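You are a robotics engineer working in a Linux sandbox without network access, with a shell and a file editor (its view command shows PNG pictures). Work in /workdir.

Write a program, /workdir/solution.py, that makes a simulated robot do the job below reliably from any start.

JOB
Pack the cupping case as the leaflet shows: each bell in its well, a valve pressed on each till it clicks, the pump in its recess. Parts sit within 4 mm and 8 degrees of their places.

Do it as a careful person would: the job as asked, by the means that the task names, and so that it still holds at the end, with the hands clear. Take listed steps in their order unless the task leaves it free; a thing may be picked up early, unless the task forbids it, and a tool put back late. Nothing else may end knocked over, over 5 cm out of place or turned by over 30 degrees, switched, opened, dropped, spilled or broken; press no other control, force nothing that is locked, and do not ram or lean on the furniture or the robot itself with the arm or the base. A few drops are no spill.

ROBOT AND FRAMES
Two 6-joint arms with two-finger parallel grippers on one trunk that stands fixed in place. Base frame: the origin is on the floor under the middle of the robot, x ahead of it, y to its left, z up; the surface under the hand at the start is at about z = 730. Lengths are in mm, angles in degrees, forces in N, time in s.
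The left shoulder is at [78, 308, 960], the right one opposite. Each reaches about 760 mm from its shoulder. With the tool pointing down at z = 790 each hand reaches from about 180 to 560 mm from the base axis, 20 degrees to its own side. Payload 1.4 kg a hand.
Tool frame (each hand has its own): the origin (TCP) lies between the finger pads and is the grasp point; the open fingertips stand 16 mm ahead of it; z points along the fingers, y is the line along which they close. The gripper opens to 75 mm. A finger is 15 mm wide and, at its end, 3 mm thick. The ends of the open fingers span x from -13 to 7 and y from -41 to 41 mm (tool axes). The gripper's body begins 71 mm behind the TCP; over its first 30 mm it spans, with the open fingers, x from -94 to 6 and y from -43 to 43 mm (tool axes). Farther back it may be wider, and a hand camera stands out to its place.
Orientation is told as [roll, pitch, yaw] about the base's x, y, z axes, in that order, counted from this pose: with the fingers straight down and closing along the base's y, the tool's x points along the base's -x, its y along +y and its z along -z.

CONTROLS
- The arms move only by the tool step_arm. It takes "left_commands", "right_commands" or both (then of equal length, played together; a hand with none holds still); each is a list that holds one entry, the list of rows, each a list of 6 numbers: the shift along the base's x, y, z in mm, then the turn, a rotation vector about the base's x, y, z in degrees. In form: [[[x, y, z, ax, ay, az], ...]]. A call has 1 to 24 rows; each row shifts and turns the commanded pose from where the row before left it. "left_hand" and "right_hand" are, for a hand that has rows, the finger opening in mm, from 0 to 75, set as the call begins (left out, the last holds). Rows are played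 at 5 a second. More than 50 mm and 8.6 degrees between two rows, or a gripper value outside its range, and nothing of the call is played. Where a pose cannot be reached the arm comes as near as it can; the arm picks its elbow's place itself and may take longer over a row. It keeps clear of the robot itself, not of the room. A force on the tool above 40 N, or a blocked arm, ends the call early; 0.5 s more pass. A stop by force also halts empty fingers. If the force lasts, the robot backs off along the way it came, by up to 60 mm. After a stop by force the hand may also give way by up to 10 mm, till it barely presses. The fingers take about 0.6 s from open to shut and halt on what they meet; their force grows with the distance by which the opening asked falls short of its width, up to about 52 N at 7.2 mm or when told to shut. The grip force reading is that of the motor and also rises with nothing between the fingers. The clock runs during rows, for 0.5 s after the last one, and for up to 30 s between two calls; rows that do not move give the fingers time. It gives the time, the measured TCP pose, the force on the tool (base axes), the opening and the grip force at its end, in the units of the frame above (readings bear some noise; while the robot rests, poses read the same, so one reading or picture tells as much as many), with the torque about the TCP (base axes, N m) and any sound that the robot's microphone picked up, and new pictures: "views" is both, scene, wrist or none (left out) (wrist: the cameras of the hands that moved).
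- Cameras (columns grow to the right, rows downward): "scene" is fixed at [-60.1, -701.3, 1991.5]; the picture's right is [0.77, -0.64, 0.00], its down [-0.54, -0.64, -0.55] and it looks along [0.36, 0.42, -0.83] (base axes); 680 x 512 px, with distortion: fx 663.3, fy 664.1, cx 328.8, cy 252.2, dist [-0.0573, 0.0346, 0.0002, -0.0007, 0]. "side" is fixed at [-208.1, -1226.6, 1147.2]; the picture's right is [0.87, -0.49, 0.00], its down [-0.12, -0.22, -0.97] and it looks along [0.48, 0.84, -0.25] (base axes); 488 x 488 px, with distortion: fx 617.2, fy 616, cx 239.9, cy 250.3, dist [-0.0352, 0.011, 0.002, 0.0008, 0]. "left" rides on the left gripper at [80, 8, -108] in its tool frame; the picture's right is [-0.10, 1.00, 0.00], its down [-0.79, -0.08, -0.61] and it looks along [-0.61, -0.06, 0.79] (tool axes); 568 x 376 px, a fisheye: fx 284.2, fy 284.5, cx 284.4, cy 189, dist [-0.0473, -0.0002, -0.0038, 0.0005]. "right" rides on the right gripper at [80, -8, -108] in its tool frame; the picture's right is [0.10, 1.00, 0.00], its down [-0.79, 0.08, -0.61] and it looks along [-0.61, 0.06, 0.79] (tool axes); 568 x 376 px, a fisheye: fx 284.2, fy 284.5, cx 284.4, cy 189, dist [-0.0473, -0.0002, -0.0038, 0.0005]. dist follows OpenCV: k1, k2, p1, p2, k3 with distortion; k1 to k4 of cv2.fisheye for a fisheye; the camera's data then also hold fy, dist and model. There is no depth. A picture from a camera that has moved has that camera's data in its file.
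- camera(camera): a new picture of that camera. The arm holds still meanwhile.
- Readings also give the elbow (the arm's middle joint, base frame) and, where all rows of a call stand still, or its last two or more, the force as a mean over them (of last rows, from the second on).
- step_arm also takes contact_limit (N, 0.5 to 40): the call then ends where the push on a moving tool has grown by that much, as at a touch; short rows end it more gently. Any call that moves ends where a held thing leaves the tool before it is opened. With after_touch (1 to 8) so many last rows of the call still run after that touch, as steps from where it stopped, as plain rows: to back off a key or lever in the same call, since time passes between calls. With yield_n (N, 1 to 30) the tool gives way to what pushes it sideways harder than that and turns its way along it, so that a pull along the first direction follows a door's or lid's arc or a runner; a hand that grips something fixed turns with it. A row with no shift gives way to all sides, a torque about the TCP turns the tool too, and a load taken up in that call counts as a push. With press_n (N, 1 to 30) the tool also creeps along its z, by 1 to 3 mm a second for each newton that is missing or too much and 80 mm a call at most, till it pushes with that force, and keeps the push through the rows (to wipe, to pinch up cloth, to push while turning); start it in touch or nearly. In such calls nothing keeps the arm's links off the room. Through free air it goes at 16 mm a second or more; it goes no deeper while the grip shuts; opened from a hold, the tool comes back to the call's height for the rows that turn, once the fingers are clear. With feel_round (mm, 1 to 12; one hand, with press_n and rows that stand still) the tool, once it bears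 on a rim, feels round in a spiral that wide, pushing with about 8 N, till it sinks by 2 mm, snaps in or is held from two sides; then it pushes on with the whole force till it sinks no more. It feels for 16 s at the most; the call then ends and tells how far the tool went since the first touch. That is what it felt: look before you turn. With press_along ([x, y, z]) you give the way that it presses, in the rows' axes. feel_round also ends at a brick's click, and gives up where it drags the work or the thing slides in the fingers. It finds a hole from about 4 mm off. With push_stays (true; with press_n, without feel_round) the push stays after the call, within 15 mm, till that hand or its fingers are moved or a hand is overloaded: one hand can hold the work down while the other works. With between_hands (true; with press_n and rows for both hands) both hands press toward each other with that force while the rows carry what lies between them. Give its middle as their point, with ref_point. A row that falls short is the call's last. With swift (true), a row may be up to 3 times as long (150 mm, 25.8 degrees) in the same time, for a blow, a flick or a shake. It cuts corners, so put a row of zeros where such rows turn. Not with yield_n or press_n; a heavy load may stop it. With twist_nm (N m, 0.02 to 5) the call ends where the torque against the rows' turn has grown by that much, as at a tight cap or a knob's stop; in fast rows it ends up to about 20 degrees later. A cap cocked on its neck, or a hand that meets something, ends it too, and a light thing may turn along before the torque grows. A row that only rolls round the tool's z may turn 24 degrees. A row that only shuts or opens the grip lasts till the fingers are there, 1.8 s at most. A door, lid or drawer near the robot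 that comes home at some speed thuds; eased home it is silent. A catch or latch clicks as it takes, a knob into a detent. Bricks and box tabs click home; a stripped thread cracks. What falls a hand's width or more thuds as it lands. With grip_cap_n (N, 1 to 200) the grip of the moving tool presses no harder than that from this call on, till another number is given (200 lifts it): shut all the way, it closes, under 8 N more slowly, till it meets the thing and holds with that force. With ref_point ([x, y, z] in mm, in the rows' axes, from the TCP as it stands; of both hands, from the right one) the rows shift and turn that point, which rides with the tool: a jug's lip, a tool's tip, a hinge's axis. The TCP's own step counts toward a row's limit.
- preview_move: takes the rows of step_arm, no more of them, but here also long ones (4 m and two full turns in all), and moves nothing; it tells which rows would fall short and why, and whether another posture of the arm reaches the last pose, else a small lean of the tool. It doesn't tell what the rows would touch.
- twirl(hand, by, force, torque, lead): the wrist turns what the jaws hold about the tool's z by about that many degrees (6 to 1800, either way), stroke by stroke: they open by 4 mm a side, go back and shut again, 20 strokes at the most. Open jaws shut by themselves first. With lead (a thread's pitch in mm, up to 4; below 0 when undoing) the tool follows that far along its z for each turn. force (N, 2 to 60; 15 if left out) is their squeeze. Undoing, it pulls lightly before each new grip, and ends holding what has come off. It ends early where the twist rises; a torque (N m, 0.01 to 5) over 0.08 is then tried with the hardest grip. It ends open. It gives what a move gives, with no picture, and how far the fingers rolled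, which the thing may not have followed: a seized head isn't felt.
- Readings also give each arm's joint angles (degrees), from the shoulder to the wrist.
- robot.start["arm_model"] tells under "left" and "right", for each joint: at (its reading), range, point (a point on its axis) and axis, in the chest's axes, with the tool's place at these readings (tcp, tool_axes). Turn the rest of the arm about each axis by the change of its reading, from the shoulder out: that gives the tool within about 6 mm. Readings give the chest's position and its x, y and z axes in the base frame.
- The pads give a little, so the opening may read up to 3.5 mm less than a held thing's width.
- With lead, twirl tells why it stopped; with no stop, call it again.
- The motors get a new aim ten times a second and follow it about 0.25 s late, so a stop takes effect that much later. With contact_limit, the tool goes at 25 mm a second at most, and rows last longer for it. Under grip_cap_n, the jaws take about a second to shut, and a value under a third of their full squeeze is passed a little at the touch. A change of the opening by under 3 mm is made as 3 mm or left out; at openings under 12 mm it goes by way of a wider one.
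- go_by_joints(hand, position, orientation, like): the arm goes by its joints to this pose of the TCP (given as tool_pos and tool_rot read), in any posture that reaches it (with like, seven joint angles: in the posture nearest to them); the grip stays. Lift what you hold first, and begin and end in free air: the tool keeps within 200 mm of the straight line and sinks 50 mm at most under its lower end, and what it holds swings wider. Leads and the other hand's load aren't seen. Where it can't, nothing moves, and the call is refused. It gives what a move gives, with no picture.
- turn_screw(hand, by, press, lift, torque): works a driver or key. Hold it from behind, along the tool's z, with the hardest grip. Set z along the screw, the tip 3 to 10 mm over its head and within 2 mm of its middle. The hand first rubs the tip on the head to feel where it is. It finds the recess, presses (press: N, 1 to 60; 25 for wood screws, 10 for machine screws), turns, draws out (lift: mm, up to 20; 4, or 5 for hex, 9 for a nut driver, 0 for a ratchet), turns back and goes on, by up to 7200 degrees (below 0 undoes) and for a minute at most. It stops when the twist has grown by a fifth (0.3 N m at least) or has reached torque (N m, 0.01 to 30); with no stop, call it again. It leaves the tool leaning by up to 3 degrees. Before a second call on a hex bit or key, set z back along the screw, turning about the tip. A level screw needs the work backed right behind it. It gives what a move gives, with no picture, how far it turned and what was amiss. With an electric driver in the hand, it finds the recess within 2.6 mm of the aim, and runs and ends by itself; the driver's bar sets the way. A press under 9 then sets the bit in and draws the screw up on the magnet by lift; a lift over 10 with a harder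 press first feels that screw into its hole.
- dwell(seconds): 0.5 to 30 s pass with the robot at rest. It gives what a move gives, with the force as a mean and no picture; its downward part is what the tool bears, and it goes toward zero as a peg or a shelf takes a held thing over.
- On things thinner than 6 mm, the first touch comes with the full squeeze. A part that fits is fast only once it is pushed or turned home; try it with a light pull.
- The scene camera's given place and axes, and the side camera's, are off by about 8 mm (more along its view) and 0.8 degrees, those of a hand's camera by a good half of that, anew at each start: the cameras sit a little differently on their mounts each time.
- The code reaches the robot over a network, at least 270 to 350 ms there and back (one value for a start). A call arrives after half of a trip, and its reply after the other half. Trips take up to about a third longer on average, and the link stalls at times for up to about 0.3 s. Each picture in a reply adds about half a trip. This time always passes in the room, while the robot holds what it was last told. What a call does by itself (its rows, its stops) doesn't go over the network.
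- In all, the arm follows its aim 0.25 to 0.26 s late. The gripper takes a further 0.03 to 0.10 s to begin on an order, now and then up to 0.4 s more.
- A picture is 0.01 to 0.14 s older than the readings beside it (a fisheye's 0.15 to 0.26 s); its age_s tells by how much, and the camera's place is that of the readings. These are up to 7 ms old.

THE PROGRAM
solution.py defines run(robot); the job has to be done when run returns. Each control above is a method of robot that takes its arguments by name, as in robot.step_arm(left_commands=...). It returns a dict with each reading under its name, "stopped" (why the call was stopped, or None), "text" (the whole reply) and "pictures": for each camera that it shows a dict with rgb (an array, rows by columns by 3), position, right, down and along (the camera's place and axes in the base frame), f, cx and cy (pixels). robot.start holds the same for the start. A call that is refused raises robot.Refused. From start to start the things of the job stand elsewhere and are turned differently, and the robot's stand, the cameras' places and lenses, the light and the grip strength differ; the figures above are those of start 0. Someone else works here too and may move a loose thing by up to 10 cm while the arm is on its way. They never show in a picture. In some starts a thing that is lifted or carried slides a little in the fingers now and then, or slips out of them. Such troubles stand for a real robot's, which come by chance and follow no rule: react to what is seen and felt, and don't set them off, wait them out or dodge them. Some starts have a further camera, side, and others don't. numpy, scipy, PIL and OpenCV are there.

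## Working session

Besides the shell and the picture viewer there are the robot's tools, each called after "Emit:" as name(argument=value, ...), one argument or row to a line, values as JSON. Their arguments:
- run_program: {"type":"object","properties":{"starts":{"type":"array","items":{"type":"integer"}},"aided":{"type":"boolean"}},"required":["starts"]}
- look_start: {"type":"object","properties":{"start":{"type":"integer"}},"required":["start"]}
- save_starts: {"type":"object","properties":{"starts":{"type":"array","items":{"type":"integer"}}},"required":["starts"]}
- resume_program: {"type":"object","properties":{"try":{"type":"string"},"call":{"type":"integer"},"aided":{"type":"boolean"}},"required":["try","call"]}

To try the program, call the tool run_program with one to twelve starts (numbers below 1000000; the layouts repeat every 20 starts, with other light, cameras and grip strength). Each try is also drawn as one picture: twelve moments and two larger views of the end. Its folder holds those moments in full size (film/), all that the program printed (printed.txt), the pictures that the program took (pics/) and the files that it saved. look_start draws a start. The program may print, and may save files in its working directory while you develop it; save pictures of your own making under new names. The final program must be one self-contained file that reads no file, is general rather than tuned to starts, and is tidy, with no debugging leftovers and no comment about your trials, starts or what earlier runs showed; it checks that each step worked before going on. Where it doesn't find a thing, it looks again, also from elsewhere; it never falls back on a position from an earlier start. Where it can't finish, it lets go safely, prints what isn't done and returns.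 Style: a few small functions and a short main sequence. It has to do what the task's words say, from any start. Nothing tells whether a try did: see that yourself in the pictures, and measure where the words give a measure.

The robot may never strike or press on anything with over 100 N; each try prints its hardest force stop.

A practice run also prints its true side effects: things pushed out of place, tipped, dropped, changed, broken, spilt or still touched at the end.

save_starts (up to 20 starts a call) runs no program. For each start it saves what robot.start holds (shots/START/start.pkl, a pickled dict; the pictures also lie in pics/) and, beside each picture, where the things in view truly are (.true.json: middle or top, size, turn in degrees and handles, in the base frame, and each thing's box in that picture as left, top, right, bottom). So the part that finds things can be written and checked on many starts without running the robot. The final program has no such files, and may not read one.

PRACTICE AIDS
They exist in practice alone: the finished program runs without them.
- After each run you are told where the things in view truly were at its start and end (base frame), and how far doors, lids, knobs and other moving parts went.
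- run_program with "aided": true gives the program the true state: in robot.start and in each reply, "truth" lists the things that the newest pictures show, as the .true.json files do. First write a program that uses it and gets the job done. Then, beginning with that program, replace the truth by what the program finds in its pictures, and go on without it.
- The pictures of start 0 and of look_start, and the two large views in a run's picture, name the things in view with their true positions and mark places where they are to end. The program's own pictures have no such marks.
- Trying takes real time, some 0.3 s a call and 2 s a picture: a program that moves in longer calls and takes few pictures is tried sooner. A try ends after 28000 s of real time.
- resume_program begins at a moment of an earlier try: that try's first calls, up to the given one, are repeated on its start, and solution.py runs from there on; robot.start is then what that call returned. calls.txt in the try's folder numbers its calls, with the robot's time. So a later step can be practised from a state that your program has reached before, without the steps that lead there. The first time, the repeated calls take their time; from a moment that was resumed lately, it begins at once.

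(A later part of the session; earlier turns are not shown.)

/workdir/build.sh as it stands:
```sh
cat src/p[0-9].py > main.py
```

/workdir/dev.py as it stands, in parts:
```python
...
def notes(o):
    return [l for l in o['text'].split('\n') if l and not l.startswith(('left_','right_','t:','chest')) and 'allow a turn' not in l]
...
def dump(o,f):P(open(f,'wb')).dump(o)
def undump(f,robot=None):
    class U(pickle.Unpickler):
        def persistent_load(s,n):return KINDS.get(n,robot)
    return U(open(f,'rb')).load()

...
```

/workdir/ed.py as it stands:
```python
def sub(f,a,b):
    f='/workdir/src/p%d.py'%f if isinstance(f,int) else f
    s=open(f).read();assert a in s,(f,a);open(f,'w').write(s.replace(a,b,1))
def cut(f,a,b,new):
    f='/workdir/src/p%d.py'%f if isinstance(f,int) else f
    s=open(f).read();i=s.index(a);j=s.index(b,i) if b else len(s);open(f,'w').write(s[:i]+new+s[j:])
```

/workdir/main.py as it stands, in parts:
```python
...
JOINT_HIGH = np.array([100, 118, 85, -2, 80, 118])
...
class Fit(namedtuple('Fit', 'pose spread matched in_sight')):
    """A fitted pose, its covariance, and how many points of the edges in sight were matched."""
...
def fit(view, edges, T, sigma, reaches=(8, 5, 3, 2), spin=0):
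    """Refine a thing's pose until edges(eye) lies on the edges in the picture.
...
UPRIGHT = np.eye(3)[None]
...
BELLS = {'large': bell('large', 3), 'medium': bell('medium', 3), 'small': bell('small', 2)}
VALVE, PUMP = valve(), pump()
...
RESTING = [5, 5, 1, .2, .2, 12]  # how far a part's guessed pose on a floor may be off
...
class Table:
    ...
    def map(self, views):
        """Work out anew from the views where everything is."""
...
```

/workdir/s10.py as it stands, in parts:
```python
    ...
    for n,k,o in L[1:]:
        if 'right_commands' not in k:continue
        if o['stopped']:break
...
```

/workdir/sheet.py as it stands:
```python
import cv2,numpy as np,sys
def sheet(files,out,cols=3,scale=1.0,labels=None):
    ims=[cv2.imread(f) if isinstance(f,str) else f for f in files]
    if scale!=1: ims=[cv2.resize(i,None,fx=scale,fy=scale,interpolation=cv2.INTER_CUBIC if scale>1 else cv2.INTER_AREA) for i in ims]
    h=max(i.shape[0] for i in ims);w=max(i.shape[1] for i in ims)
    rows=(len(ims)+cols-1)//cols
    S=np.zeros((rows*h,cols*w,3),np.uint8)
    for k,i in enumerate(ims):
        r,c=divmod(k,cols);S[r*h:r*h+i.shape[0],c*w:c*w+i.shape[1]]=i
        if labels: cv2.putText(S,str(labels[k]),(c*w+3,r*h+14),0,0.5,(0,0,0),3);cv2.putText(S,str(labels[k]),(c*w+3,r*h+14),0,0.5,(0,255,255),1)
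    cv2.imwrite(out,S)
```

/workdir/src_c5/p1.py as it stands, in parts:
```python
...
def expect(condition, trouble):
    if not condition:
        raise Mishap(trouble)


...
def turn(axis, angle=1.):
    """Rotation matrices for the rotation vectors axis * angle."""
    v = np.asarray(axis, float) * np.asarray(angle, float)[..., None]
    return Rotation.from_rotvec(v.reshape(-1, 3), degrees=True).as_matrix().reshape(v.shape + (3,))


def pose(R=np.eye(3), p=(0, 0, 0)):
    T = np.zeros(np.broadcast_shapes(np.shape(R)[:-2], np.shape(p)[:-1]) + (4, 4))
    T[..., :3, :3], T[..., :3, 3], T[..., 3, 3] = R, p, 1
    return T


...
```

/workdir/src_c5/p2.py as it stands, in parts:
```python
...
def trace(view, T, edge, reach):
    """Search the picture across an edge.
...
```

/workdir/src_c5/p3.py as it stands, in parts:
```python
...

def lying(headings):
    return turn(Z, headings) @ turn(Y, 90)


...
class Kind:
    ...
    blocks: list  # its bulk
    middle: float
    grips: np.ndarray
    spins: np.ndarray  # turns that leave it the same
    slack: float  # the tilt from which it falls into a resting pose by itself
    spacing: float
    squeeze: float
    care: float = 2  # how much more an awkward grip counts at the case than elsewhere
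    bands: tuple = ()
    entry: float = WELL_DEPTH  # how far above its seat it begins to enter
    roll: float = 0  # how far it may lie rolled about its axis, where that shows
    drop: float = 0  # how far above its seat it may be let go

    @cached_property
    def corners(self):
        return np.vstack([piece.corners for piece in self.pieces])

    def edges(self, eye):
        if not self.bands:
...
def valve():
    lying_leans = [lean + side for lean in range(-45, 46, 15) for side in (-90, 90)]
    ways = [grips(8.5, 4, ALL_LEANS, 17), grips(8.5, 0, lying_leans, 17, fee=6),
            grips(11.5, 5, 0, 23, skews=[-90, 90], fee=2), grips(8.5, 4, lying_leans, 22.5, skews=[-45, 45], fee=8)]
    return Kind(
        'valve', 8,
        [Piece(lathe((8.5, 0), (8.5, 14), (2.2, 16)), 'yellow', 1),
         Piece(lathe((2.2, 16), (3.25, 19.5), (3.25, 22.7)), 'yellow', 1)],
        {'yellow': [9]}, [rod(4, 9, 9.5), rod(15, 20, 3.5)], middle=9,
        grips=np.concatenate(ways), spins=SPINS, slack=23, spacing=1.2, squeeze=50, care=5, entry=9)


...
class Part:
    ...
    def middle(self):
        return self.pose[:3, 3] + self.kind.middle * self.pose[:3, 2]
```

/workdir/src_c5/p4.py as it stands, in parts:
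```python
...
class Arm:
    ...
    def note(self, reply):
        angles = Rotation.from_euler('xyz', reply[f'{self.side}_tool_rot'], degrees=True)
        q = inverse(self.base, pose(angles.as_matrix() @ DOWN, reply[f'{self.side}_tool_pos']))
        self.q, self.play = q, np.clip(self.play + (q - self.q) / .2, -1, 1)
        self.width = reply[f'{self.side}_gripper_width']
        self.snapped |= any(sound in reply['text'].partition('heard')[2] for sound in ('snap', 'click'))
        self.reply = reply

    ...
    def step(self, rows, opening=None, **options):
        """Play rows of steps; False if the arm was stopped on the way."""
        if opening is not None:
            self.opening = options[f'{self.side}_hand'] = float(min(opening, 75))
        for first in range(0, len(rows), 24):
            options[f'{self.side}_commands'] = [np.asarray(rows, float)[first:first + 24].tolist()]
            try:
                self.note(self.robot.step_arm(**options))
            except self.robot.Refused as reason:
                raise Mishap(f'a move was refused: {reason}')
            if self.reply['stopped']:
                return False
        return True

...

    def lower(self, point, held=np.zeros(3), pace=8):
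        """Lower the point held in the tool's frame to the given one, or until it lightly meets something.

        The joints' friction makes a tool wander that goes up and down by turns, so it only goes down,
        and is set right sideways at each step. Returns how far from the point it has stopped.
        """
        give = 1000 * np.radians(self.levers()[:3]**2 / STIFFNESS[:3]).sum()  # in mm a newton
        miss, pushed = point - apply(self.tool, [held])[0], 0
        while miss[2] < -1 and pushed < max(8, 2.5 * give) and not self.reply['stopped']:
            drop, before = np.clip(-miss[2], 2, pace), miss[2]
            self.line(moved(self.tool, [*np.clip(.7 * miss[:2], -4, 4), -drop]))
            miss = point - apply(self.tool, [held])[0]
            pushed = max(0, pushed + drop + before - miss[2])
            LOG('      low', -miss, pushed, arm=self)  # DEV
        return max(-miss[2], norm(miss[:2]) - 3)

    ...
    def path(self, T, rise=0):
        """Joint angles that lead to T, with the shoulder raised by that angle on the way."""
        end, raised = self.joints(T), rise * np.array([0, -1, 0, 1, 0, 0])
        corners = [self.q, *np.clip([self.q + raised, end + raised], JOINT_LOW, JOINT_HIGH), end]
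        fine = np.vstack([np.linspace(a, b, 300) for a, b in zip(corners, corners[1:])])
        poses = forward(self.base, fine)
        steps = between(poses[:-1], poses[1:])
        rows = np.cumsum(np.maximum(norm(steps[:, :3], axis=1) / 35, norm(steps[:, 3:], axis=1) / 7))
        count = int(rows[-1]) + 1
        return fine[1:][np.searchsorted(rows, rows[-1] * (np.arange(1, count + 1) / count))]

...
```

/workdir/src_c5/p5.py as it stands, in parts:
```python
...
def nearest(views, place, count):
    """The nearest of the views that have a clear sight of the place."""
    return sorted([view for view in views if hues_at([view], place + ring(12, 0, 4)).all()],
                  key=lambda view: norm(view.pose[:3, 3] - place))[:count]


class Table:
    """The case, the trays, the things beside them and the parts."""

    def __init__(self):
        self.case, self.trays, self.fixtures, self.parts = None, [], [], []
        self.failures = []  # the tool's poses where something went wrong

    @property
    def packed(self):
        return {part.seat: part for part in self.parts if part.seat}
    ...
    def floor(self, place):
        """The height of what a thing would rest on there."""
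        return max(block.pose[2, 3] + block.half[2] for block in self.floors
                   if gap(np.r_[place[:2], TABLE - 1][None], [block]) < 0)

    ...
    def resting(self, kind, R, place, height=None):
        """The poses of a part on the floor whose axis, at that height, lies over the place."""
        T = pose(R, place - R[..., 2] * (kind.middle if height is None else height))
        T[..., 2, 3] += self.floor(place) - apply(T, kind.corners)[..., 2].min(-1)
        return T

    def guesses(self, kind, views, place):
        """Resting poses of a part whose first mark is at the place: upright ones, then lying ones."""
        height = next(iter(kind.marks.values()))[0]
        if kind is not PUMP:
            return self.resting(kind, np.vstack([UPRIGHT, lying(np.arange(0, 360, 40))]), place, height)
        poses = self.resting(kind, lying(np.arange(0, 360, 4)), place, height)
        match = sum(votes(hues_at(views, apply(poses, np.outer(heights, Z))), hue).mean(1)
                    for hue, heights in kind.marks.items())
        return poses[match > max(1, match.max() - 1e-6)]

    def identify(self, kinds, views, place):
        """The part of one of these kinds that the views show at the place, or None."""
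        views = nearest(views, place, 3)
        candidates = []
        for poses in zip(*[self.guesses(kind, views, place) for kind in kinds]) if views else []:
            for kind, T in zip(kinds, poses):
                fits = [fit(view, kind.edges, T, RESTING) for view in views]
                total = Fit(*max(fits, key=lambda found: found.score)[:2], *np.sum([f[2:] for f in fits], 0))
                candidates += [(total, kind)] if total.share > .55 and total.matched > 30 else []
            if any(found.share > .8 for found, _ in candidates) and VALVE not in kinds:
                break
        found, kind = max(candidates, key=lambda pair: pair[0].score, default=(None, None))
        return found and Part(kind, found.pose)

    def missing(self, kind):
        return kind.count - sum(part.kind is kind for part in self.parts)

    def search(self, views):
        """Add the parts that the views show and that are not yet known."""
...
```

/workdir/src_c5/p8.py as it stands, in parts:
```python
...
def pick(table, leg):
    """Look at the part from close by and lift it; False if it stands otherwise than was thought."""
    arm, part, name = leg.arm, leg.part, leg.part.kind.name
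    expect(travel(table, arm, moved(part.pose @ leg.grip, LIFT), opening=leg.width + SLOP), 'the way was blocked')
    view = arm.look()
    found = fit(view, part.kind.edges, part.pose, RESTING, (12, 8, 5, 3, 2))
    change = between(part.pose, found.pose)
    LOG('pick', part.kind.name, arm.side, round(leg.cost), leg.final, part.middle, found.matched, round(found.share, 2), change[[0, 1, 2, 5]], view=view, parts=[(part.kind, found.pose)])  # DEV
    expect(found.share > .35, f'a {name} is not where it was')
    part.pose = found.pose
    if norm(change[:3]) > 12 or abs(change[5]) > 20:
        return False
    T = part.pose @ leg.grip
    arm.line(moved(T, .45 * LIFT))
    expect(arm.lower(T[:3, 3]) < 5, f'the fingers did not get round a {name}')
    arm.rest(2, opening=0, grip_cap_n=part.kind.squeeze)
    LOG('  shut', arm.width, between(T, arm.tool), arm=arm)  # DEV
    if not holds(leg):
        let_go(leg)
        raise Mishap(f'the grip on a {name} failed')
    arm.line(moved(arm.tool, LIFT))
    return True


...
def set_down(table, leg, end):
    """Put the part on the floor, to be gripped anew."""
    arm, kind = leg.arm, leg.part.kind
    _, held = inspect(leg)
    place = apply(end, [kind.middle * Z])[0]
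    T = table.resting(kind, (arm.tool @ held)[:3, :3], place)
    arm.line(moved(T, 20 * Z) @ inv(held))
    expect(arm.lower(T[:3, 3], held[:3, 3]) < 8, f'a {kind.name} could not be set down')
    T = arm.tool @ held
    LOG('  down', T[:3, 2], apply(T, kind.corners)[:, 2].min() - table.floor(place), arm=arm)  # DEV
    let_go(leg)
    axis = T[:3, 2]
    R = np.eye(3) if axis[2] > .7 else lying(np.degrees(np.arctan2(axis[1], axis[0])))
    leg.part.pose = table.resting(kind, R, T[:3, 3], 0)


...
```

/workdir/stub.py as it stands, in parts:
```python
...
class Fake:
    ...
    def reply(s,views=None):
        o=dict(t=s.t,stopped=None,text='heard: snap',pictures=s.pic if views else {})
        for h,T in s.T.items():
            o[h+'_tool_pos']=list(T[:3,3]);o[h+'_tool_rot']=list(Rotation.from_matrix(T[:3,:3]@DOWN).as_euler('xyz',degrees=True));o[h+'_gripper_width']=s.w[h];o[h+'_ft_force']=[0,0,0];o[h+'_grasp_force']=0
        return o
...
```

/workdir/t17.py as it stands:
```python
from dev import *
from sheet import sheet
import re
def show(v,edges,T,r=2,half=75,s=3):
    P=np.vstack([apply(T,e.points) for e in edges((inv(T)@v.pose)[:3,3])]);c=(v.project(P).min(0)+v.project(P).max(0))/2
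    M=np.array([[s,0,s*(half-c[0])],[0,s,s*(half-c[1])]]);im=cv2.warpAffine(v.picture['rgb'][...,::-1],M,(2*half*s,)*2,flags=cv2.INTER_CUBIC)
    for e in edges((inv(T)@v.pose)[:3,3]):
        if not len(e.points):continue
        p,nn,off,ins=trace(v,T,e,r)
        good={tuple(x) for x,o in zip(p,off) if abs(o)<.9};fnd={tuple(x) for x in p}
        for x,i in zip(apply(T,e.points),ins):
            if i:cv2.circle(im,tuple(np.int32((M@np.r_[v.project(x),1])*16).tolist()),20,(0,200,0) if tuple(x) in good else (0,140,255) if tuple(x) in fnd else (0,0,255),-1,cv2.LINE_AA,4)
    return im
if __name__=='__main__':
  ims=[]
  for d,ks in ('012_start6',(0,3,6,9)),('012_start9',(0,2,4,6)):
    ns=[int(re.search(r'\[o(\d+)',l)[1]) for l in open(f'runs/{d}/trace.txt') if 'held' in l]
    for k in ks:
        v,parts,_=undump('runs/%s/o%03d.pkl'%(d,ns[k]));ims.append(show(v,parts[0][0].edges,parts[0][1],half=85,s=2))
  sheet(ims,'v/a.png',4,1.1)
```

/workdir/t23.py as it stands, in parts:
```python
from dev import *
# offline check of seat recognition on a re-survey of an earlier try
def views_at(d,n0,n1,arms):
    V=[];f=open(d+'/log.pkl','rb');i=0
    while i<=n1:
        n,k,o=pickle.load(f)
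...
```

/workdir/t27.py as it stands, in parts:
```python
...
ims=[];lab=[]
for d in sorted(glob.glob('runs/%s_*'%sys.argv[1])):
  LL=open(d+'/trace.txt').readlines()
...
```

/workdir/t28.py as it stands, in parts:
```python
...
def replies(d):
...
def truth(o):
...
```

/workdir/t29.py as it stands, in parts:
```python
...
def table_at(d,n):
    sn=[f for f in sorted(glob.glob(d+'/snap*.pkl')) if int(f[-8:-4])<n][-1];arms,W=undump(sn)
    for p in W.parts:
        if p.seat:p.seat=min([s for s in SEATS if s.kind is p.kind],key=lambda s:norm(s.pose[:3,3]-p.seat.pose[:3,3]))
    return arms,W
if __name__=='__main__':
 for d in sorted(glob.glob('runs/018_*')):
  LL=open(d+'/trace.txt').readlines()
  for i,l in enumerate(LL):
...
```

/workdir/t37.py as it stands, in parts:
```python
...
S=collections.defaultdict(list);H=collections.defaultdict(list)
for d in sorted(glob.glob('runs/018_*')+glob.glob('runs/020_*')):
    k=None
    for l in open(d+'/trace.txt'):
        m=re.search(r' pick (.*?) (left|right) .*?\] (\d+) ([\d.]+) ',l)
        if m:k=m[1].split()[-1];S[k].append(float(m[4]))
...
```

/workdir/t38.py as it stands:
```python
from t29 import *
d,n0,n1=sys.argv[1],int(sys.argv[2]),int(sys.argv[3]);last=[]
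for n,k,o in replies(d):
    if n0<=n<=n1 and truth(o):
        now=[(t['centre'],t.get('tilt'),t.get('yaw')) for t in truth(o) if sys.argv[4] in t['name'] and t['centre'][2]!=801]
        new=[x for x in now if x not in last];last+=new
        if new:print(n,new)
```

```bash
cd /workdir && cat > t39.py <<'E'
from t29 import *
rows=[]
for d in sorted(glob.glob('runs/018_*')+glob.glob('runs/020_*')):
    want={};k=None
    for l in open(d+'/trace.txt'):
        m=re.search(r' pick (.*?) (left|right) ',l)
        if m:k,side=m[1],m[2]
        m=re.search(r'#(\d+) +down \[(.*?)\] ([-\d.]+)',l)
        if m and k=='valve':want[int(m[1])]=(side,np.array(m[2].split(),float),float(m[3]))
    arms,W=undump(sorted(glob.glob(d+'/snap*.pkl'))[0]);pend=None
    for n,kk,o in replies(d[5:]):
        if n in want:
            side,ax,h=want[n];a=arms[side=='right'];a.note(o);T=a.tool
            t=min([t for t in truth(o) if 'valve' in t['name']],key=lambda t:norm(np.array(t['centre'])-T[:3,3]))
            c=np.array(t['centre']);tl=np.radians(t['tilt']);fl=W.floor(T[:3,3])
            low=c[2]-(11.35*np.cos(tl)+8.5*np.sin(tl))-fl
            pend=(n,c,d[9:],side,t['tilt'],low,h,a.q.round(),np.degrees(np.arccos(-T[2,2])))
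        if pend and n==pend[0]+2:
            t=min([t for t in truth(o) if 'valve' in t['name']],key=lambda t:norm(np.array(t['centre'])-pend[1]))
            rows.append((*pend[2:],n-2,t['tilt'],norm((np.array(t['centre'])-pend[1])[:2])));pend=None
pickle.dump(rows,open('downs.pkl','wb'))
up=[r for r in rows if r[2]<50];print(len(rows),len(up),np.percentile([r[3] for r in up],[0,10,25,50,75,90,100]).round(1),np.percentile([r[2] for r in up],[0,10,25,50,75,90,100]))
for r in sorted(up,key=lambda r:-r[3]):
    if r[3]>3.5 or r[-2]>10 or r[3]<-1:print(r[0],r[1],'tilt',r[2],'clear',round(r[3],1),'thought',r[4],r[5],round(r[6]),'#',r[7],'after',r[8],round(r[9]))
print([(r[0],r[7],round(r[3],1),round(r[-1])) for r in rows if r[2]>=50])
E
python3 t39.py
```

```text
197 122 [-0.3 -0.2 -0.1  0.3  1.8 55.6 59.6] [ 0.  0. 14. 15. 22. 23. 44.]
start22 right tilt 0 clear 59.6 thought 0.71 [ 64.  66. -23. -27. -24.  51.] 30 # 444 after 0 0
start22 right tilt 0 clear 59.6 thought -0.15 [ 45.  63. -11. -22. -20.  28.] 37 # 490 after 0 0
start26 right tilt 0 clear 59.6 thought 1.35 [  68.   48.   13. -116.    5.    2.] 48 # 418 after 0 0
start26 right tilt 0 clear 59.6 thought 1.29 [  69.   48.   12. -114.    5.    2.] 47 # 466 after 0 0
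start28 right tilt 0 clear 59.6 thought 0.17 [ 44.  62. -15. -25. -19.  40.] 29 # 659 after 0 0
start40 right tilt 0 clear 59.6 thought -0.3 [  47.   32.   50. -125.    3.    2.] 45 # 591 after 0 0
start53 right tilt 0 clear 59.6 thought 0.58 [  62.   52.    3. -101.    0.   -3.] 45 # 697 after 0 0
start25 right tilt 0 clear 55.6 thought 0.99 [ 60.  61. -16. -92.   3.  -2.] 45 # 525 after 0 0
start40 right tilt 0 clear 55.6 thought -1.22 [-12.  47.   2. -47.   1. -78.] 0 # 574 after 0 0
start43 left tilt 0 clear 55.6 thought 4.9 [ -7.  62. -14. -24.  14. -25.] 30 # 525 after 0 0
start47 right tilt 0 clear 55.6 thought -0.69 [ -8.  53.  -6. -35.  -3.  10.] 14 # 689 after 0 0
start47 right tilt 0 clear 55.6 thought 0.74 [-34.  64. -19. -22.  16. -30.] 30 # 706 after 0 0
start58 left tilt 0 clear 55.6 thought 0.5 [ 14.  61. -12. -22.  -1.   6.] 30 # 613 after 0 0
start58 left tilt 0 clear 55.6 thought 0.1 [ 13.  55.  -5. -29.  -1.   4.] 25 # 679 after 0 0
start52 right tilt 13 clear 8.0 thought 0.89 [ 20.  59.  -6. -24.  -5.  11.] 30 # 502 after 90 19
start52 right tilt 14 clear 6.9 thought 0.26 [ 15.  59.  -8. -23.   3.  -2.] 29 # 350 after 121 31
start52 right tilt 44 clear -0.1 thought 1.18 [   1.   23.   74. -146.    0.    2.] 47 # 426 after 90 7
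[('start22', 639, np.float64(1.5), 1), ('start22', 709, np.float64(-0.5), 1), ('start22', 782, np.float64(-0.5), 0), ('start25', 387, np.float64(0.5), 1), ('start25', 448, np.float64(0.5), 0), ('start25', 465, np.float64(0.5), 0), ('start25', 508, np.float64(0.5), 0), ('start25', 570, np.float64(0.5), 1), ('start26', 633, np.float64(1.3), 2), ('start26', 780, np.float64(2.3), 4), ('start28', 417, np.float64(4.5), 0), ('start28', 518, np.float64(2.5), 4), ('start28', 577, np.float64(0.3), 0), ('start28', 642, np.float64(0.5), 0), ('start28', 792, np.float64(3.2), 4), ('start29', 328, np.float64(0.5), 0), ('start29', 372, np.float64(0.5), 0), ('start29', 459, np.float64(-0.5), 0), ('start29', 524, np.float64(0.5), 3), ('start29', 589, np.float64(-0.3), 1), ('start30', 401, np.float64(4.5), 0), ('start30', 601, np.float64(4.2), 5), ('start31', 275, np.float64(0.5), 0), ('start31', 576, np.float64(0.7), 1), ('start36', 389, np.float64(4.5), 0), ('start36', 434, np.float64(0.5), 0), ('start36', 476, np.float64(2.3), 2), ('start36', 547, np.float64(3.5), 0), ('start40', 268, np.float64(-0.5), 0), ('start40', 503, np.float64(1.5), 1), ('start43', 304, np.float64(3.5), 0), ('start43', 437, np.float64(4.9), 11), ('start43', 505, np.float64(0.5), 0), ('start43', 571, np.float64(3.5), 2), ('start44', 367, np.float64(-0.5), 0), ('start44', 466, np.float64(-0.5), 0), ('start44', 577, np.float64(0.5), 2), ('start47', 351, np.float64(0.5), 0), ('start47', 453, np.float64(0.7), 2), ('start47', 525, np.float64(0.3), 0), ('start47', 589, np.float64(1.5), 2), ('start49', 273, np.float64(0.5), 0), ('start49', 316, np.float64(0.5), 0), ('start49', 401, np.float64(1.3), 1), ('start49', 473, np.float64(0.5), 5), ('start49', 531, np.float64(0.7), 1), ('start49', 591, np.float64(0.5), 2), ('start51',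 276, np.float64(0.5), 0), ('start51', 584, np.float64(3.7), 4), ('start52', 732, np.float64(0.5), 0), ('start52', 776, np.float64(1.3), 1), ('start52', 843, np.float64(2.3), 4), ('start52', 942, np.float64(-4.5), 0), ('start52', 964, np.float64(-4.5), 0), ('start52', 1127, np.float64(1.5), 0), ('start53', 245, np.float64(3.5), 0), ('start53', 562, np.float64(0.5), 0), ('start53', 744, np.float64(1.1), 5), ('start54', 377, np.float64(0.5), 0), ('start54', 498, np.float64(0.5), 0), ('start54', 517, np.float64(0.5), 0), ('start54', 572, np.float64(-0.5), 2), ('start54', 666, np.float64(0.7), 2), ('start55', 316, np.float64(4.5), 0), ('start55', 452, np.float64(0.5), 0), ('start55', 499, np.float64(1.5), 5), ('start55', 561, np.float64(2.3), 3), ('start57', 342, np.float64(0.5), 0), ('start57', 528, np.float64(0.5), 0), ('start57', 626, np.float64(0.3), 0), ('start58', 434, np.float64(1.5), 8), ('start58', 593, np.float64(0.5), 0), ('start58', 659, np.float64(0.5), 0), ('start58', 772, np.float64(0.5), 3), ('start58', 836, np.float64(1.3), 1)]
```

```bash
cd /workdir && python3 - <<'E'
from t17 import *
ims=[];lab=[]
for d,ns in ('020_start53',(130,131,132,133)),('020_start52',(109,110,111,199)),('020_start58',None):
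    if ns is None:
        L=[l for l in open('runs/%s/trace.txt'%d) if 400<int(l[1:].split()[0])<520 and ('pick' in l or 'held' in l)];print(''.join(x[:130]+'\n' for x in L))
        ns=[int(re.search(r'\[o(\d+)',l)[1]) for l in L][-6:-2]
    for n in ns:
        v,parts,_=undump('runs/%s/o%03d.pkl'%(d,n));ims.append(show(v,parts[0][0].edges,parts[0][1],half=45,s=4));lab.append(d[9:]+' %d'%n)
sheet(ims,'v/a.png',4,.9,lab)
E
awk '{n=substr($1,2)+0} n>=1005&&n<=1019' runs/020_start52/trace.txt | cut -c1-150; python3 t38.py 020_start52 1005 1019 valve; python3 t38.py 020_start58 425 445 valve
```

```text
#420 pick valve left 18 False [ 318.8 -102.2  742.6] 63 0.91 [ 2.3 -0.2  0.3 -2. ] [o097]

#430   held 19 0.79 [-0.  -1.3 -0.1] slid 33 0.97 [ 1.5  2.8 14.7] F[0.7, -1.0, 1.6] 

#438 pick valve left 2 True [353.3 364.8 743. ] 24 0.35 [-10.5  -4.5  -0.5  -2.9] [o099]

#493 pick valve left 14 False [339.9 357.7 742.7] 71 1.0 [0.6 2.  0.7 2.1] [o100]

#502   held 23 0.96 [-2.5  0.4  0.1] slid 26 0.96 [-6.3  4.9 -6.6] F[-4.8, -2.6, 0.0] 

#510 pick valve left 2 True [420.6 363.5 743. ] 70 1.0 [ 2.7  3.1  0.2 -1.1] [o102]

#519   held 34 1.0 [-1.4 -0.2  0.1] slid 37 1.0 [-1.8  1.3  3.3] F[-1.2, 1.7, -0.5] 


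#1007 pick valve left 26 False [222.1  12.2 738.6] 78 0.92 [ 0.1 -1.  -0.5 -2.3] [o199]
#1009       low [ 0.3 -1.5 20.3] 0 F[1.8, -2.9, -0.4] 
#1010       low [-0.1  0.5 12.4] 0.05 F[-3.3, 3.0, 1.9] 
#1011       low [0.  0.2 4.8] 0.46 F[-0.4, -0.3, 1.1] 
#1012       low [-0.2  0.3 -0.2] 0.24 F[-0.2, -0.5, 0.2] 
#1013   shut 15.8 [ 0.1 -0.4 -0.5 -0.3 -0.2 -0. ] F[-0.3, -0.1, 0.8] 
#1018 MISHAP the grip on a valve failed 
1005 [([232.0, 11.0, 738.0], 90, -48.0), ([230.0, -33.0, 738.0], 90, -39.0)]
1013 [([230.0, 14.0, 739.0], 98, -146.0)]
1014 [([228.0, 17.0, 739.0], 90, -180.0)]
425 [([210.0, 7.0, 738.0], 90, 11.0), ([334.0, -104.0, 743.0], 90, 121.0), ([440.0, -233.0, 743.0], 90, 173.0), ([392.0, -95.0, 742.0], 90, -109.0), ([234.0, -44.0, 738.0], 90, -99.0)]
426 [([334.0, -104.0, 742.0], 90, 122.0), ([392.0, -95.0, 743.0], 90, -109.0)]
427 [([333.0, -101.0, 793.0], 90, 122.0)]
428 [([395.0, 139.0, 1016.0], 67, 37.0)]
429 [([378.0, 138.0, 922.0], 56, 30.0)]
430 [([378.0, 138.0, 921.0], 56, 30.0)]
431 [([364.0, 357.0, 767.0], 56, 29.0)]
432 [([361.0, 358.0, 759.0], 55, 29.0)]
433 [([361.0, 358.0, 751.0], 55, 29.0)]
434 [([361.0, 358.0, 749.0], 55, 29.0)]
435 [([353.0, 357.0, 743.0], 90, 128.0)]Traceback (most recent call last):
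  File "<stdin>", line 6, in <module>
TypeError: 'NoneType' object is not subscriptable
```

View /workdir/v/a.png

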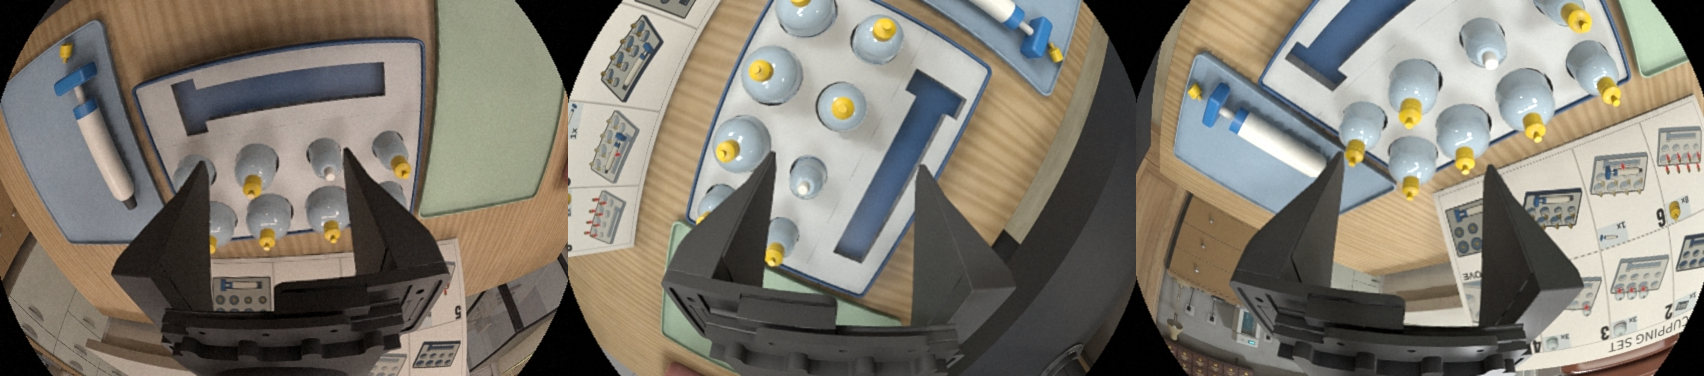

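```bash
cd /workdir && cat > t40.py <<'E'
from t17 import *
ims=[];lab=[]
for a in sys.argv[1:]:
    d,ns=a.split(':')
    for n in map(int,ns.split(',')):
        v,parts,_=undump('runs/%s/o%03d.pkl'%(d,n));ims.append(show(v,parts[0][0].edges,parts[0][1],half=45,s=4));lab.append(d[9:]+' %d'%n)
sheet(ims,'v/a.png',4,.9,lab)
E
python3 t40.py 020_start53:130,131,132,133 020_start52:107,109,110,111 020_start58:97,98,99,101;  awk '{n=substr($1,2)+0} n>=418&&n<=436' runs/020_start58/trace.txt | cut -c1-150; sed -n '427,433p' runs/020_start58/calls.txt; python3 - <<'E'
from t28 import *
for n,k,o in replies('020_start58'):
    if 426<=n<=431:print(n,len(k.get('left_commands',[[]])[0]),o['left_tool_pos'],o['left_tool_rot'],o['left_gripper_width'],notes(o))
E
```

```text
#420 pick valve left 18 False [ 318.8 -102.2  742.6] 63 0.91 [ 2.3 -0.2  0.3 -2. ] [o097]
#422       low [-0.4 -0.2 18.8] 0.47 F[0.4, -1.3, 0.4] 
#423       low [-0.2 -0.5 11.4] 1.07 F[0.2, -0.1, 0.8] 
#424       low [-0.3 -0.2  2.7] 0.43 F[0.3, -0.1, 0.9] 
#425       low [-0.3 -0.3  0.6] 1.05 F[-1.1, 2.0, 1.5] 
#426   shut 15.6 [ 0.  -0.  -0.2 -0.4 -0.3  0.3] F[-0.1, -2.1, 1.6] 
#430   held 19 0.79 [-0.  -1.3 -0.1] slid 33 0.97 [ 1.5  2.8 14.7] F[0.7, -1.0, 1.6] 
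#432       low [-0.7  1.2  9.2] 1.01 F[5.0, -0.8, -1.2] 
#433       low [-1.1  0.6  1.1] 0.89 F[-5.0, 0.3, 2.7] 
#434       low [-1.   0.7 -1.1] 0.73 F[0.3, 0.4, 0.8] 
#434   down [-0.5 -0.5  0.7] -1.03 F[0.3, 0.4, 0.8] 
#436 plan 17.0 0.0 1.51 
427 800.2 s step_arm
428 804.2 s step_arm
429 805.7 s step_arm
430 806.8 s step_arm
431 810.8 s step_arm
432 811.9 s step_arm
433 813.2 s step_arm
426 2 [316.7, -126.0, 758.2] [-7.0, -45.4, 36.0] 15.6 []
427 4 [316.3, -122.7, 810.1] [-6.3, -45.6, 35.5] 15.6 []
428 24 [394.0, 128.9, 1028.7] [7.5, -24.7, 27.6] 15.6 ['left hand out of reach, approached as far as the arm can: row 15 (row 15: joint 4 at its end (1 is at the shoulder); short by 21.0 mm and 4.0 degrees)']
429 3 [379.3, 128.9, 931.7] [10.6, -13.0, 26.6] 15.6 []
430 1 [378.8, 129.4, 930.6] [10.8, -13.0, 26.5] 15.6 []
431 14 [366.4, 358.6, 776.7] [13.6, -13.5, 26.0] 15.6 []
```

View /workdir/v/a.png

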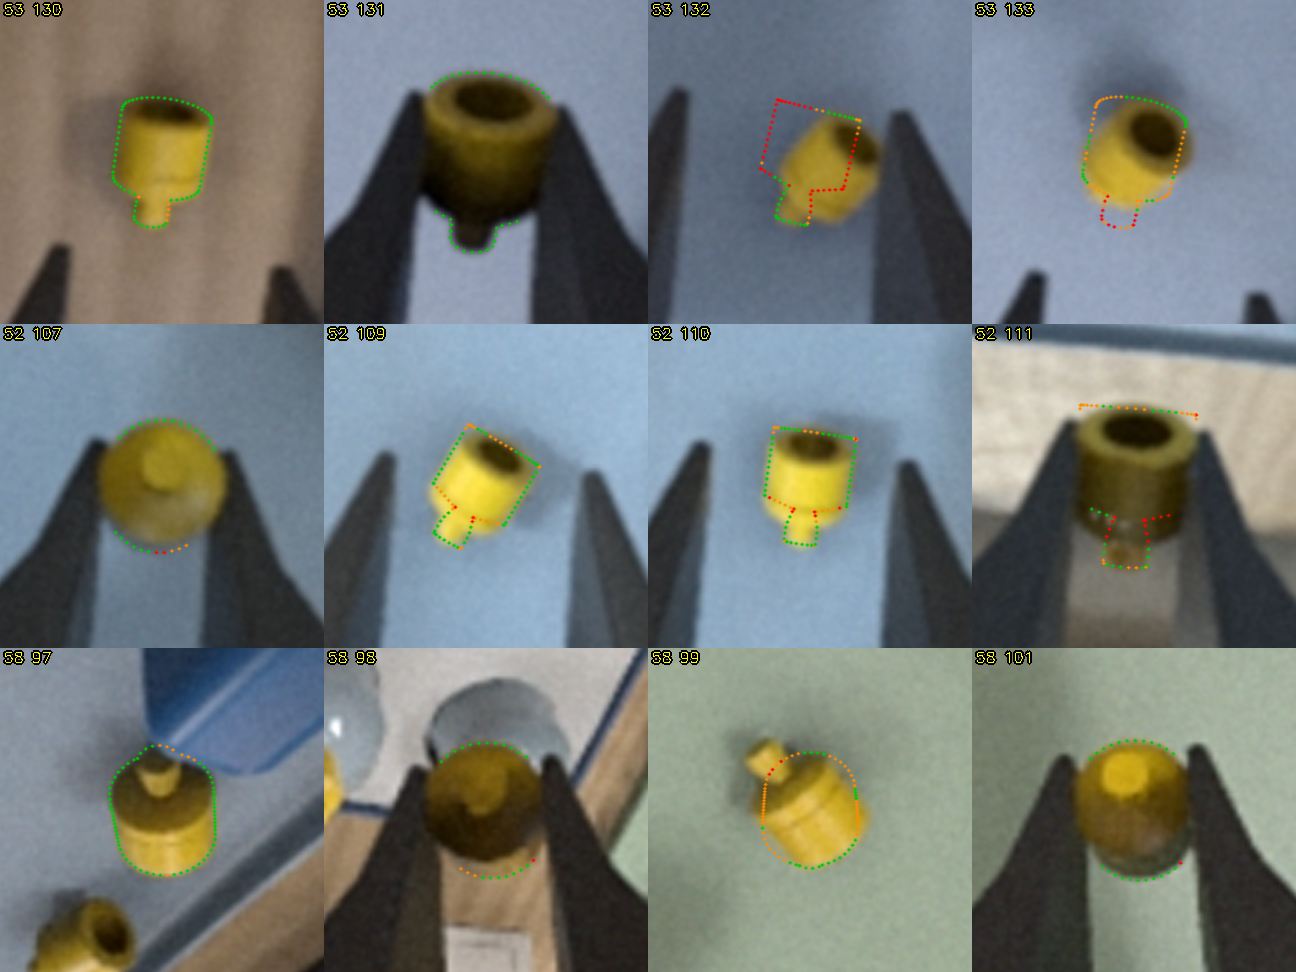

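```bash
cd /workdir && cat > t41.py <<'E'
from t28 import *
import re,collections
C=collections.Counter();ex=[]
for d in sorted(sum([glob.glob('runs/%s_*'%a) for a in sys.argv[1:]],[])):
    for n,k,o in replies(d[5:]):
        for l in notes(o) if n else []:
            C[re.sub(r'[-\d.]+','N',l)[:130]]+=1
            if 'short by' in l or o['stopped']:ex.append((d[9:],n,len(k.get('left_commands',k.get('right_commands'))[0]),o['stopped'],l[-110:]))
for k,v in C.most_common():print(v,k)
for e in ex[:40]:print(*e)
E
python3 t41.py 018 020
```

```text
513 stops so far: N
159 heard: snap
2 left hand out of reach, approached as far as the arm can: row N (row N: joint N at its end (N is at the shoulder); short by N mm a
1 stopped in row N (right hand): the arm was blocked; the commanded pose is now the measured one
1 stopped in row N (right hand): the arm was blocked (hand on something outside); the commanded pose is now the measured one
start26 800 1 stopped in row 1 (right hand): the arm was blocked; the commanded pose is now the measured one stops so far: 1
start26 800 1 stopped in row 1 (right hand): the arm was blocked; the commanded pose is now the measured one stopped in row 1 (right hand): the arm was blocked; the commanded pose is now the measured one
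start36 557 1 stopped in row 1 (right hand): the arm was blocked (hand on something outside); the commanded pose is now the measured one stops so far: 1
start36 557 1 stopped in row 1 (right hand): the arm was blocked (hand on something outside); the commanded pose is now the measured one ow 1 (right hand): the arm was blocked (hand on something outside); the commanded pose is now the measured one
start58 428 24 None r as the arm can: row 15 (row 15: joint 4 at its end (1 is at the shoulder); short by 21.0 mm and 4.0 degrees)
start58 673 24 None ar as the arm can: row 23 (row 23: joint 4 at its end (1 is at the shoulder); short by 4.0 mm and 1.0 degrees)
```

```bash
cd /workdir && cat > t42.py <<'E'
from t29 import *
from t23 import views_at
d,n0,n1=sys.argv[1],int(sys.argv[2]),int(sys.argv[3]);kinds=[*BELLS.values()] if sys.argv[4]=='b' else [VALVE]
d='runs/'+d;arms,W=table_at(d,n1+2);W.failures=[]
V=views_at(d,n0,n1,arms);oi=Table.identify;fails=[]
def ident(self,ks,views,place):
    r=oi(self,ks,views,place)
    if ks[0] in kinds:
        print('seed',place.round(),r and (r.kind.name,r.middle.round()))
        if r is None:fails.append((ks,place))
    return r
Table.identify=ident;W.map(V)
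print([W.missing(k) for k in kinds],W.case[:2,3])
for n,k,o in replies(d[5:]):
    if n==n1 or n==0:print([(t['name'][:5],t['centre']) for t in truth(o) if ('bell' if sys.argv[4]=='b' else 'valve') in t['name'] or 'case' in t['name']])
ims=[]
for ks,place in fails[:3]:
    vs=nearest(V,place,3)
    for v in vs:
        F=[(fit(v,k.edges,T,RESTING),k) for k in ks for T in W.guesses(k,vs,place)[:1]];f,k=max(F,key=lambda x:x[0].score)
        print(place.round(),k.name,f.matched,f.in_sight,round(f.share,2),f.pose[:3,3].round());ims.append(show(v,k.edges,f.pose,half=55,s=3))
if ims:sheet(ims,'v/a.png',3,.9)
E
python3 t42.py 020_start58 1 54 b
```

```text
seed [494. 330. 772.] ('small bell', array([498., 332., 764.]))
seed [458. 432. 772.] ('medium bell', array([461., 434., 764.]))
seed [227. 411. 772.] ('medium bell', array([231., 410., 764.]))
seed [419. 525. 772.] ('large bell', array([429., 524., 764.]))
seed [329. 438. 772.] ('medium bell', array([336., 439., 764.]))
seed [248. 318. 772.] None
seed [365. 354. 772.] ('large bell', array([371., 368., 764.]))
seed [386. 450. 772.] ('small bell', array([389., 453., 764.]))
seed [ 236. -300.  772.] None
[1, 0, 0] [379.87 114.09]
[('cuppi', [397.0, 115.0, 744.0]), ('mediu', [351.0, 438.0, 766.0]), ('large', [258.0, 331.0, 766.0]), ('large', [445.0, 524.0, 766.0]), ('large', [387.0, 368.0, 766.0]), ('small', [514.0, 332.0, 766.0]), ('small', [405.0, 453.0, 766.0]), ('mediu', [478.0, 434.0, 766.0]), ('mediu', [247.0, 410.0, 766.0])]
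[('cuppi', [397.0, 115.0, 744.0]), ('mediu', [351.0, 438.0, 766.0]), ('large', [258.0, 331.0, 766.0]), ('large', [445.0, 524.0, 766.0]), ('large', [387.0, 368.0, 766.0]), ('small', [514.0, 332.0, 766.0]), ('small', [405.0, 453.0, 766.0]), ('mediu', [478.0, 434.0, 766.0]), ('mediu', [247.0, 410.0, 766.0])]
[248. 318. 772.] small bell 18 114 0.16 [246. 323. 734.]
[248. 318. 772.] large bell 167 198 0.84 [242. 332. 735.]
[248. 318. 772.] large bell 35 148 0.24 [251. 325. 734.]
[ 236. -300.  772.] large bell 22 142 0.15 [ 234. -300.  734.]
[ 236. -300.  772.] large bell 11 147 0.07 [ 236. -307.  734.]
```

View /workdir/v/a.png

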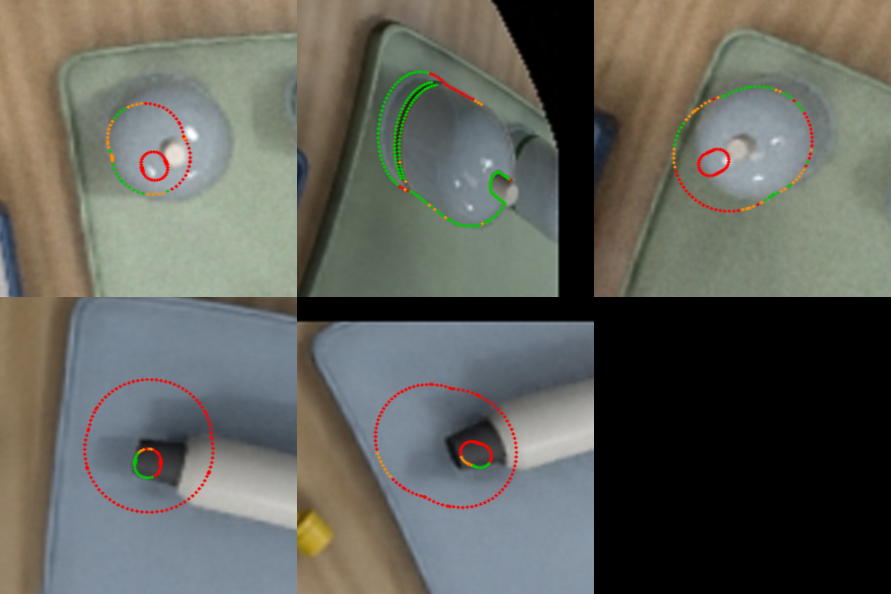

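```bash
cd /workdir && python3 - <<'E'
from ed import *
# identify: second round, nose-down valves
sub(5,'''                fits = [fit(view, kind.edges, T, RESTING) for view in views]
                total = Fit(*max(fits, key=lambda found: found.score)[:2], *np.sum([f[2:] for f in fits], 0))
                candidates += [(total, kind)] if total.share > .55 and total.matched > 30 else []
''','''                total = fit_all(views, kind, T)
                candidates += [(total, kind)] if total.share > .55 and total.matched > 30 else []
''')
sub(5,'''class Table:
''','''def fit_all(views, kind, T):
    """Fit a resting part in each view, and again from the best of these fits; the matches are summed."""
    for _ in range(2):
        fits = [fit(view, kind.edges, T, RESTING) for view in views]
        best = max(fits, key=lambda found: found.score)
        T = best.pose
        if best.share < .55:
            break
    return Fit(T, best.spread, *np.sum([found[2:] for found in fits], 0))


class Table:
''')
sub(5,'''            return self.resting(kind, np.vstack([UPRIGHT, lying(np.arange(0, 360, 40))]), place, height)
''','''            fallen = [lying(np.arange(0, 360, 40), dip) for dip in kind.dips]
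            return self.resting(kind, np.vstack([UPRIGHT, *fallen]), place, height)
''')
sub(3,'''def lying(headings):
    return turn(Z, headings) @ turn(Y, 90)
''','''def lying(headings, dip=0):
    return turn(Z, headings) @ turn(Y, 90 + dip)
''')
sub(3,'''    bands: tuple = ()
''','''    bands: tuple = ()
    dips: tuple = (0,)  # how far its top may point down when it lies
''')
sub(3,'''squeeze=50, care=5, entry=9)''','''squeeze=50, care=5, entry=9,
        dips=(0, 31))''')
# moves that fall short
sub(4,'''        """Play rows of steps; False if the arm was stopped on the way."""''','''        """Play rows of steps; False if the arm was stopped on the way or fell short."""''')
sub(4,'''            if self.reply['stopped']:
                return False
''','''            if self.reply['stopped'] or 'out of reach' in self.reply['text']:
                return False
''')
sub(4,'''JOINT_LOW, JOINT_HIGH), end]''','''JOINT_LOW + 10, JOINT_HIGH - 10), end]''')
# feel for the floor
sub(4,'''    def lower(self, point, held=np.zeros(3), pace=8):
        """Lower the point held in the tool's frame to the given one, or until it lightly meets something.

        The joints' friction makes a tool wander that goes up and down by turns, so it only goes down,
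        and is set right sideways at each step. Returns how far from the point it has stopped.
        """''','''    def lower(self, point, held=np.zeros(3), pace=8, beyond=0):
        """Lower the point held in the tool's frame to the given one, or until it lightly meets something.

        If it has not touched by then, it feels on for that far beyond. The joints' friction makes
        a tool wander that goes up and down by turns, so it only goes down, and is set right sideways
        at each step. Returns how far short of the point it has stopped.
        """''')
sub(4,'''        while miss[2] < -1 and pushed < max(8, 2.5 * give) and not self.reply['stopped']:
''','''        while not self.reply['stopped'] and (miss[2] < -1 and pushed < max(8, 2.5 * give)
                                             or miss[2] < beyond - 1 and pushed < 3):
''')
sub(8,'''arm.lower(T[:3, 3], held[:3, 3]) < 8''','''arm.lower(T[:3, 3], held[:3, 3], beyond=10) < 8''')
sub(8,'''expect(found.share > .35,''','''expect(found.share > .44,''')
E
sh build.sh
cat > t43.py <<'E'
from t29 import *
from t23 import views_at
# re-run every stored survey with the present code
for d in sys.argv[1:]:
    d='runs/'+d;L=[l for l in open(d+'/trace.txt') if ' map ' in l];prev=None
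    for l in L[:-1]:
        n=int(l[1:].split()[0]);arms,W=table_at(d,n+2);W.failures=[]
        V=views_at(d,max(1,n-49) if n>54 else 1,n,arms);old=[p for p in W.parts if not p.seat];t0=time.time()
        W.map(V);new=[p for p in W.parts if not p.seat]
        ch=[(p.kind.name,p.middle.round(),round(p.pose[2,2],2)) for p in new if not any(q.kind is p.kind and norm(q.middle-p.middle)<5 and q.pose[:3,2]@p.pose[:3,2]>.94 for q in old)]
        print(d[9:],n,'was',l.split('] ',1)[1].strip(),'now',[W.missing(k) for k in (*BELLS.values(),VALVE,PUMP)],round(time.time()-t0),'s',ch,flush=True)
E
(python3 t43.py 020_start58 020_start43 020_start40 020_start44 020_start47 020_start49 020_start51 > a.txt 2>&1 & python3 t43.py 020_start52 020_start53 020_start55 020_start57 018_start22 018_start26 018_start36 > b.txt 2>&1; wait); cat a.txt b.txt
```

```text
start58 54 was 0 [1, 0, 0, 0, 0] now [0, 0, 0, 0, 0] 17 s [('large bell', array([242., 331., 765.]), np.float64(1.0))]
start58 147 was 2 [1, 0, 0, 0, 0] now [0, 0, 0, 0, 0] 17 s [('large bell', array([241., 332., 764.]), np.float64(1.0))]
start58 197 was 2 [0, 0, 0, 0, 0] now [0, 0, 0, 0, 0] 17 s [('valve', array([217., -38., 740.]), np.float64(-0.51)), ('valve', array([ 249., -380.,  740.]), np.float64(-0.52))]
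start58 277 was 3 [0, 0, 0, 0, 0] now [0, 0, 0, 0, 0] 13 s [('valve', array([ 248., -380.,  740.]), np.float64(-0.51))]
start58 491 was 9 [0, 0, 0, 0, 0] now [0, 0, 0, 0, 0] 7 s []
start43 54 was 0 [0, 0, 0, 0, 0] now [0, 0, 0, 0, 0] 12 s [('valve', array([ 628., -320.,  743.]), np.float64(1.0))]
start43 219 was 5 [0, 0, 0, 1, 0] now [0, 0, 0, 1, 0] 11 s []
start43 713 was 15 [0, 0, 0, 0, 0] now [0, 0, 0, 0, 0] 3 s []
start40 54 was 0 [0, 0, 0, 0, 0] now [0, 0, 0, 0, 0] 18 s [('valve', array([ 441., -571.,  740.]), np.float64(-0.52))]
start44 54 was 0 [0, 0, 0, 0, 0] now [0, 0, 0, 0, 0] 17 s []
start47 54 was 0 [0, 0, 0, 0, 0] now [0, 0, 0, 0, 0] 19 s []
start49 54 was 0 [0, 0, 0, 0, 0] now [0, 0, 0, 0, 0] 18 s []
start51 54 was 0 [0, 0, 0, 0, 0] now [0, 0, 0, 0, 0] 15 s []
start51 710 was 16 [0, 0, 0, 0, 0] now [0, 0, 0, 0, 0] 2 s []
start52 54 was 0 [0, 0, 0, 0, 0] now [0, 0, 0, 0, 0] 19 s []
start52 109 was 0 [0, 0, 0, 0, 0] now [0, 0, 0, 0, 0] 19 s []
start52 407 was 9 [0, 0, 0, 0, 0] now [0, 0, 0, 0, 0] 7 s [('valve', array([ 362., -217.,  743.]), np.float64(-0.52))]
start52 483 was 9 [0, 0, 0, 0, 0] now [0, 0, 0, 0, 0] 8 s []
start52 667 was 9 [0, 0, 0, 0, 0] now [0, 0, 0, 0, 0] 7 s [('valve', array([223.,  11., 740.]), np.float64(-0.52))]
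start52 1068 was 14 [0, 0, 0, 0, 0] now [0, 0, 0, 0, 0] 4 s []
start53 54 was 0 [0, 0, 0, 0, 0] now [0, 0, 0, 0, 0] 16 s []
start53 456 was 12 [0, 0, 0, 0, 0] now [0, 0, 0, 0, 0] 6 s []
start53 619 was 14 [0, 0, 0, 0, 0] now [0, 0, 0, 0, 0] 4 s [('valve', array([ 440., -193.,  743.]), np.float64(-0.51))]
start53 682 was 14 [0, 0, 0, 0, 0] now [0, 0, 0, 0, 0] 4 s []
start55 54 was 0 [0, 0, 0, 0, 0] now [0, 0, 0, 0, 0] 17 s [('valve', array([ 461., -388.,  740.]), np.float64(-0.51))]
start57 54 was 0 [0, 0, 0, 0, 0] now [0, 0, 0, 0, 0] 19 s []
start57 109 was 0 [0, 0, 0, 0, 0] now [0, 0, 0, 0, 0] 18 s []
start22 54 was 0 [0, 0, 0, 0, 0] now [0, 0, 0, 0, 0] 16 s []
start22 177 was 3 [0, 0, 0, 0, 0] now [0, 0, 0, 0, 0] 12 s []
start22 623 was 13 [0, 0, 0, 0, 0] now [0, 0, 0, 0, 0] 5 s []
start26 54 was 0 [0, 0, 0, 0, 0] now [0, 0, 0, 0, 0] 17 s []
start26 277 was 4 [0, 0, 0, 0, 0] now [0, 0, 0, 0, 0] 11 s []
start36 54 was 0 [0, 0, 0, 0, 0] now [0, 0, 0, 0, 0] 15 s []
start36 686 was 15 [0, 0, 0, 0, 0] now [0, 0, 0, 0, 0] 4 s []
start36 807 was 16 [0, 0, 0, 0, 0] now [0, 0, 0, 0, 0] 2 s []
start36 883 was 16 [0, 0, 0, 0, 0] now [0, 0, 0, 0, 0] 2 s []
```

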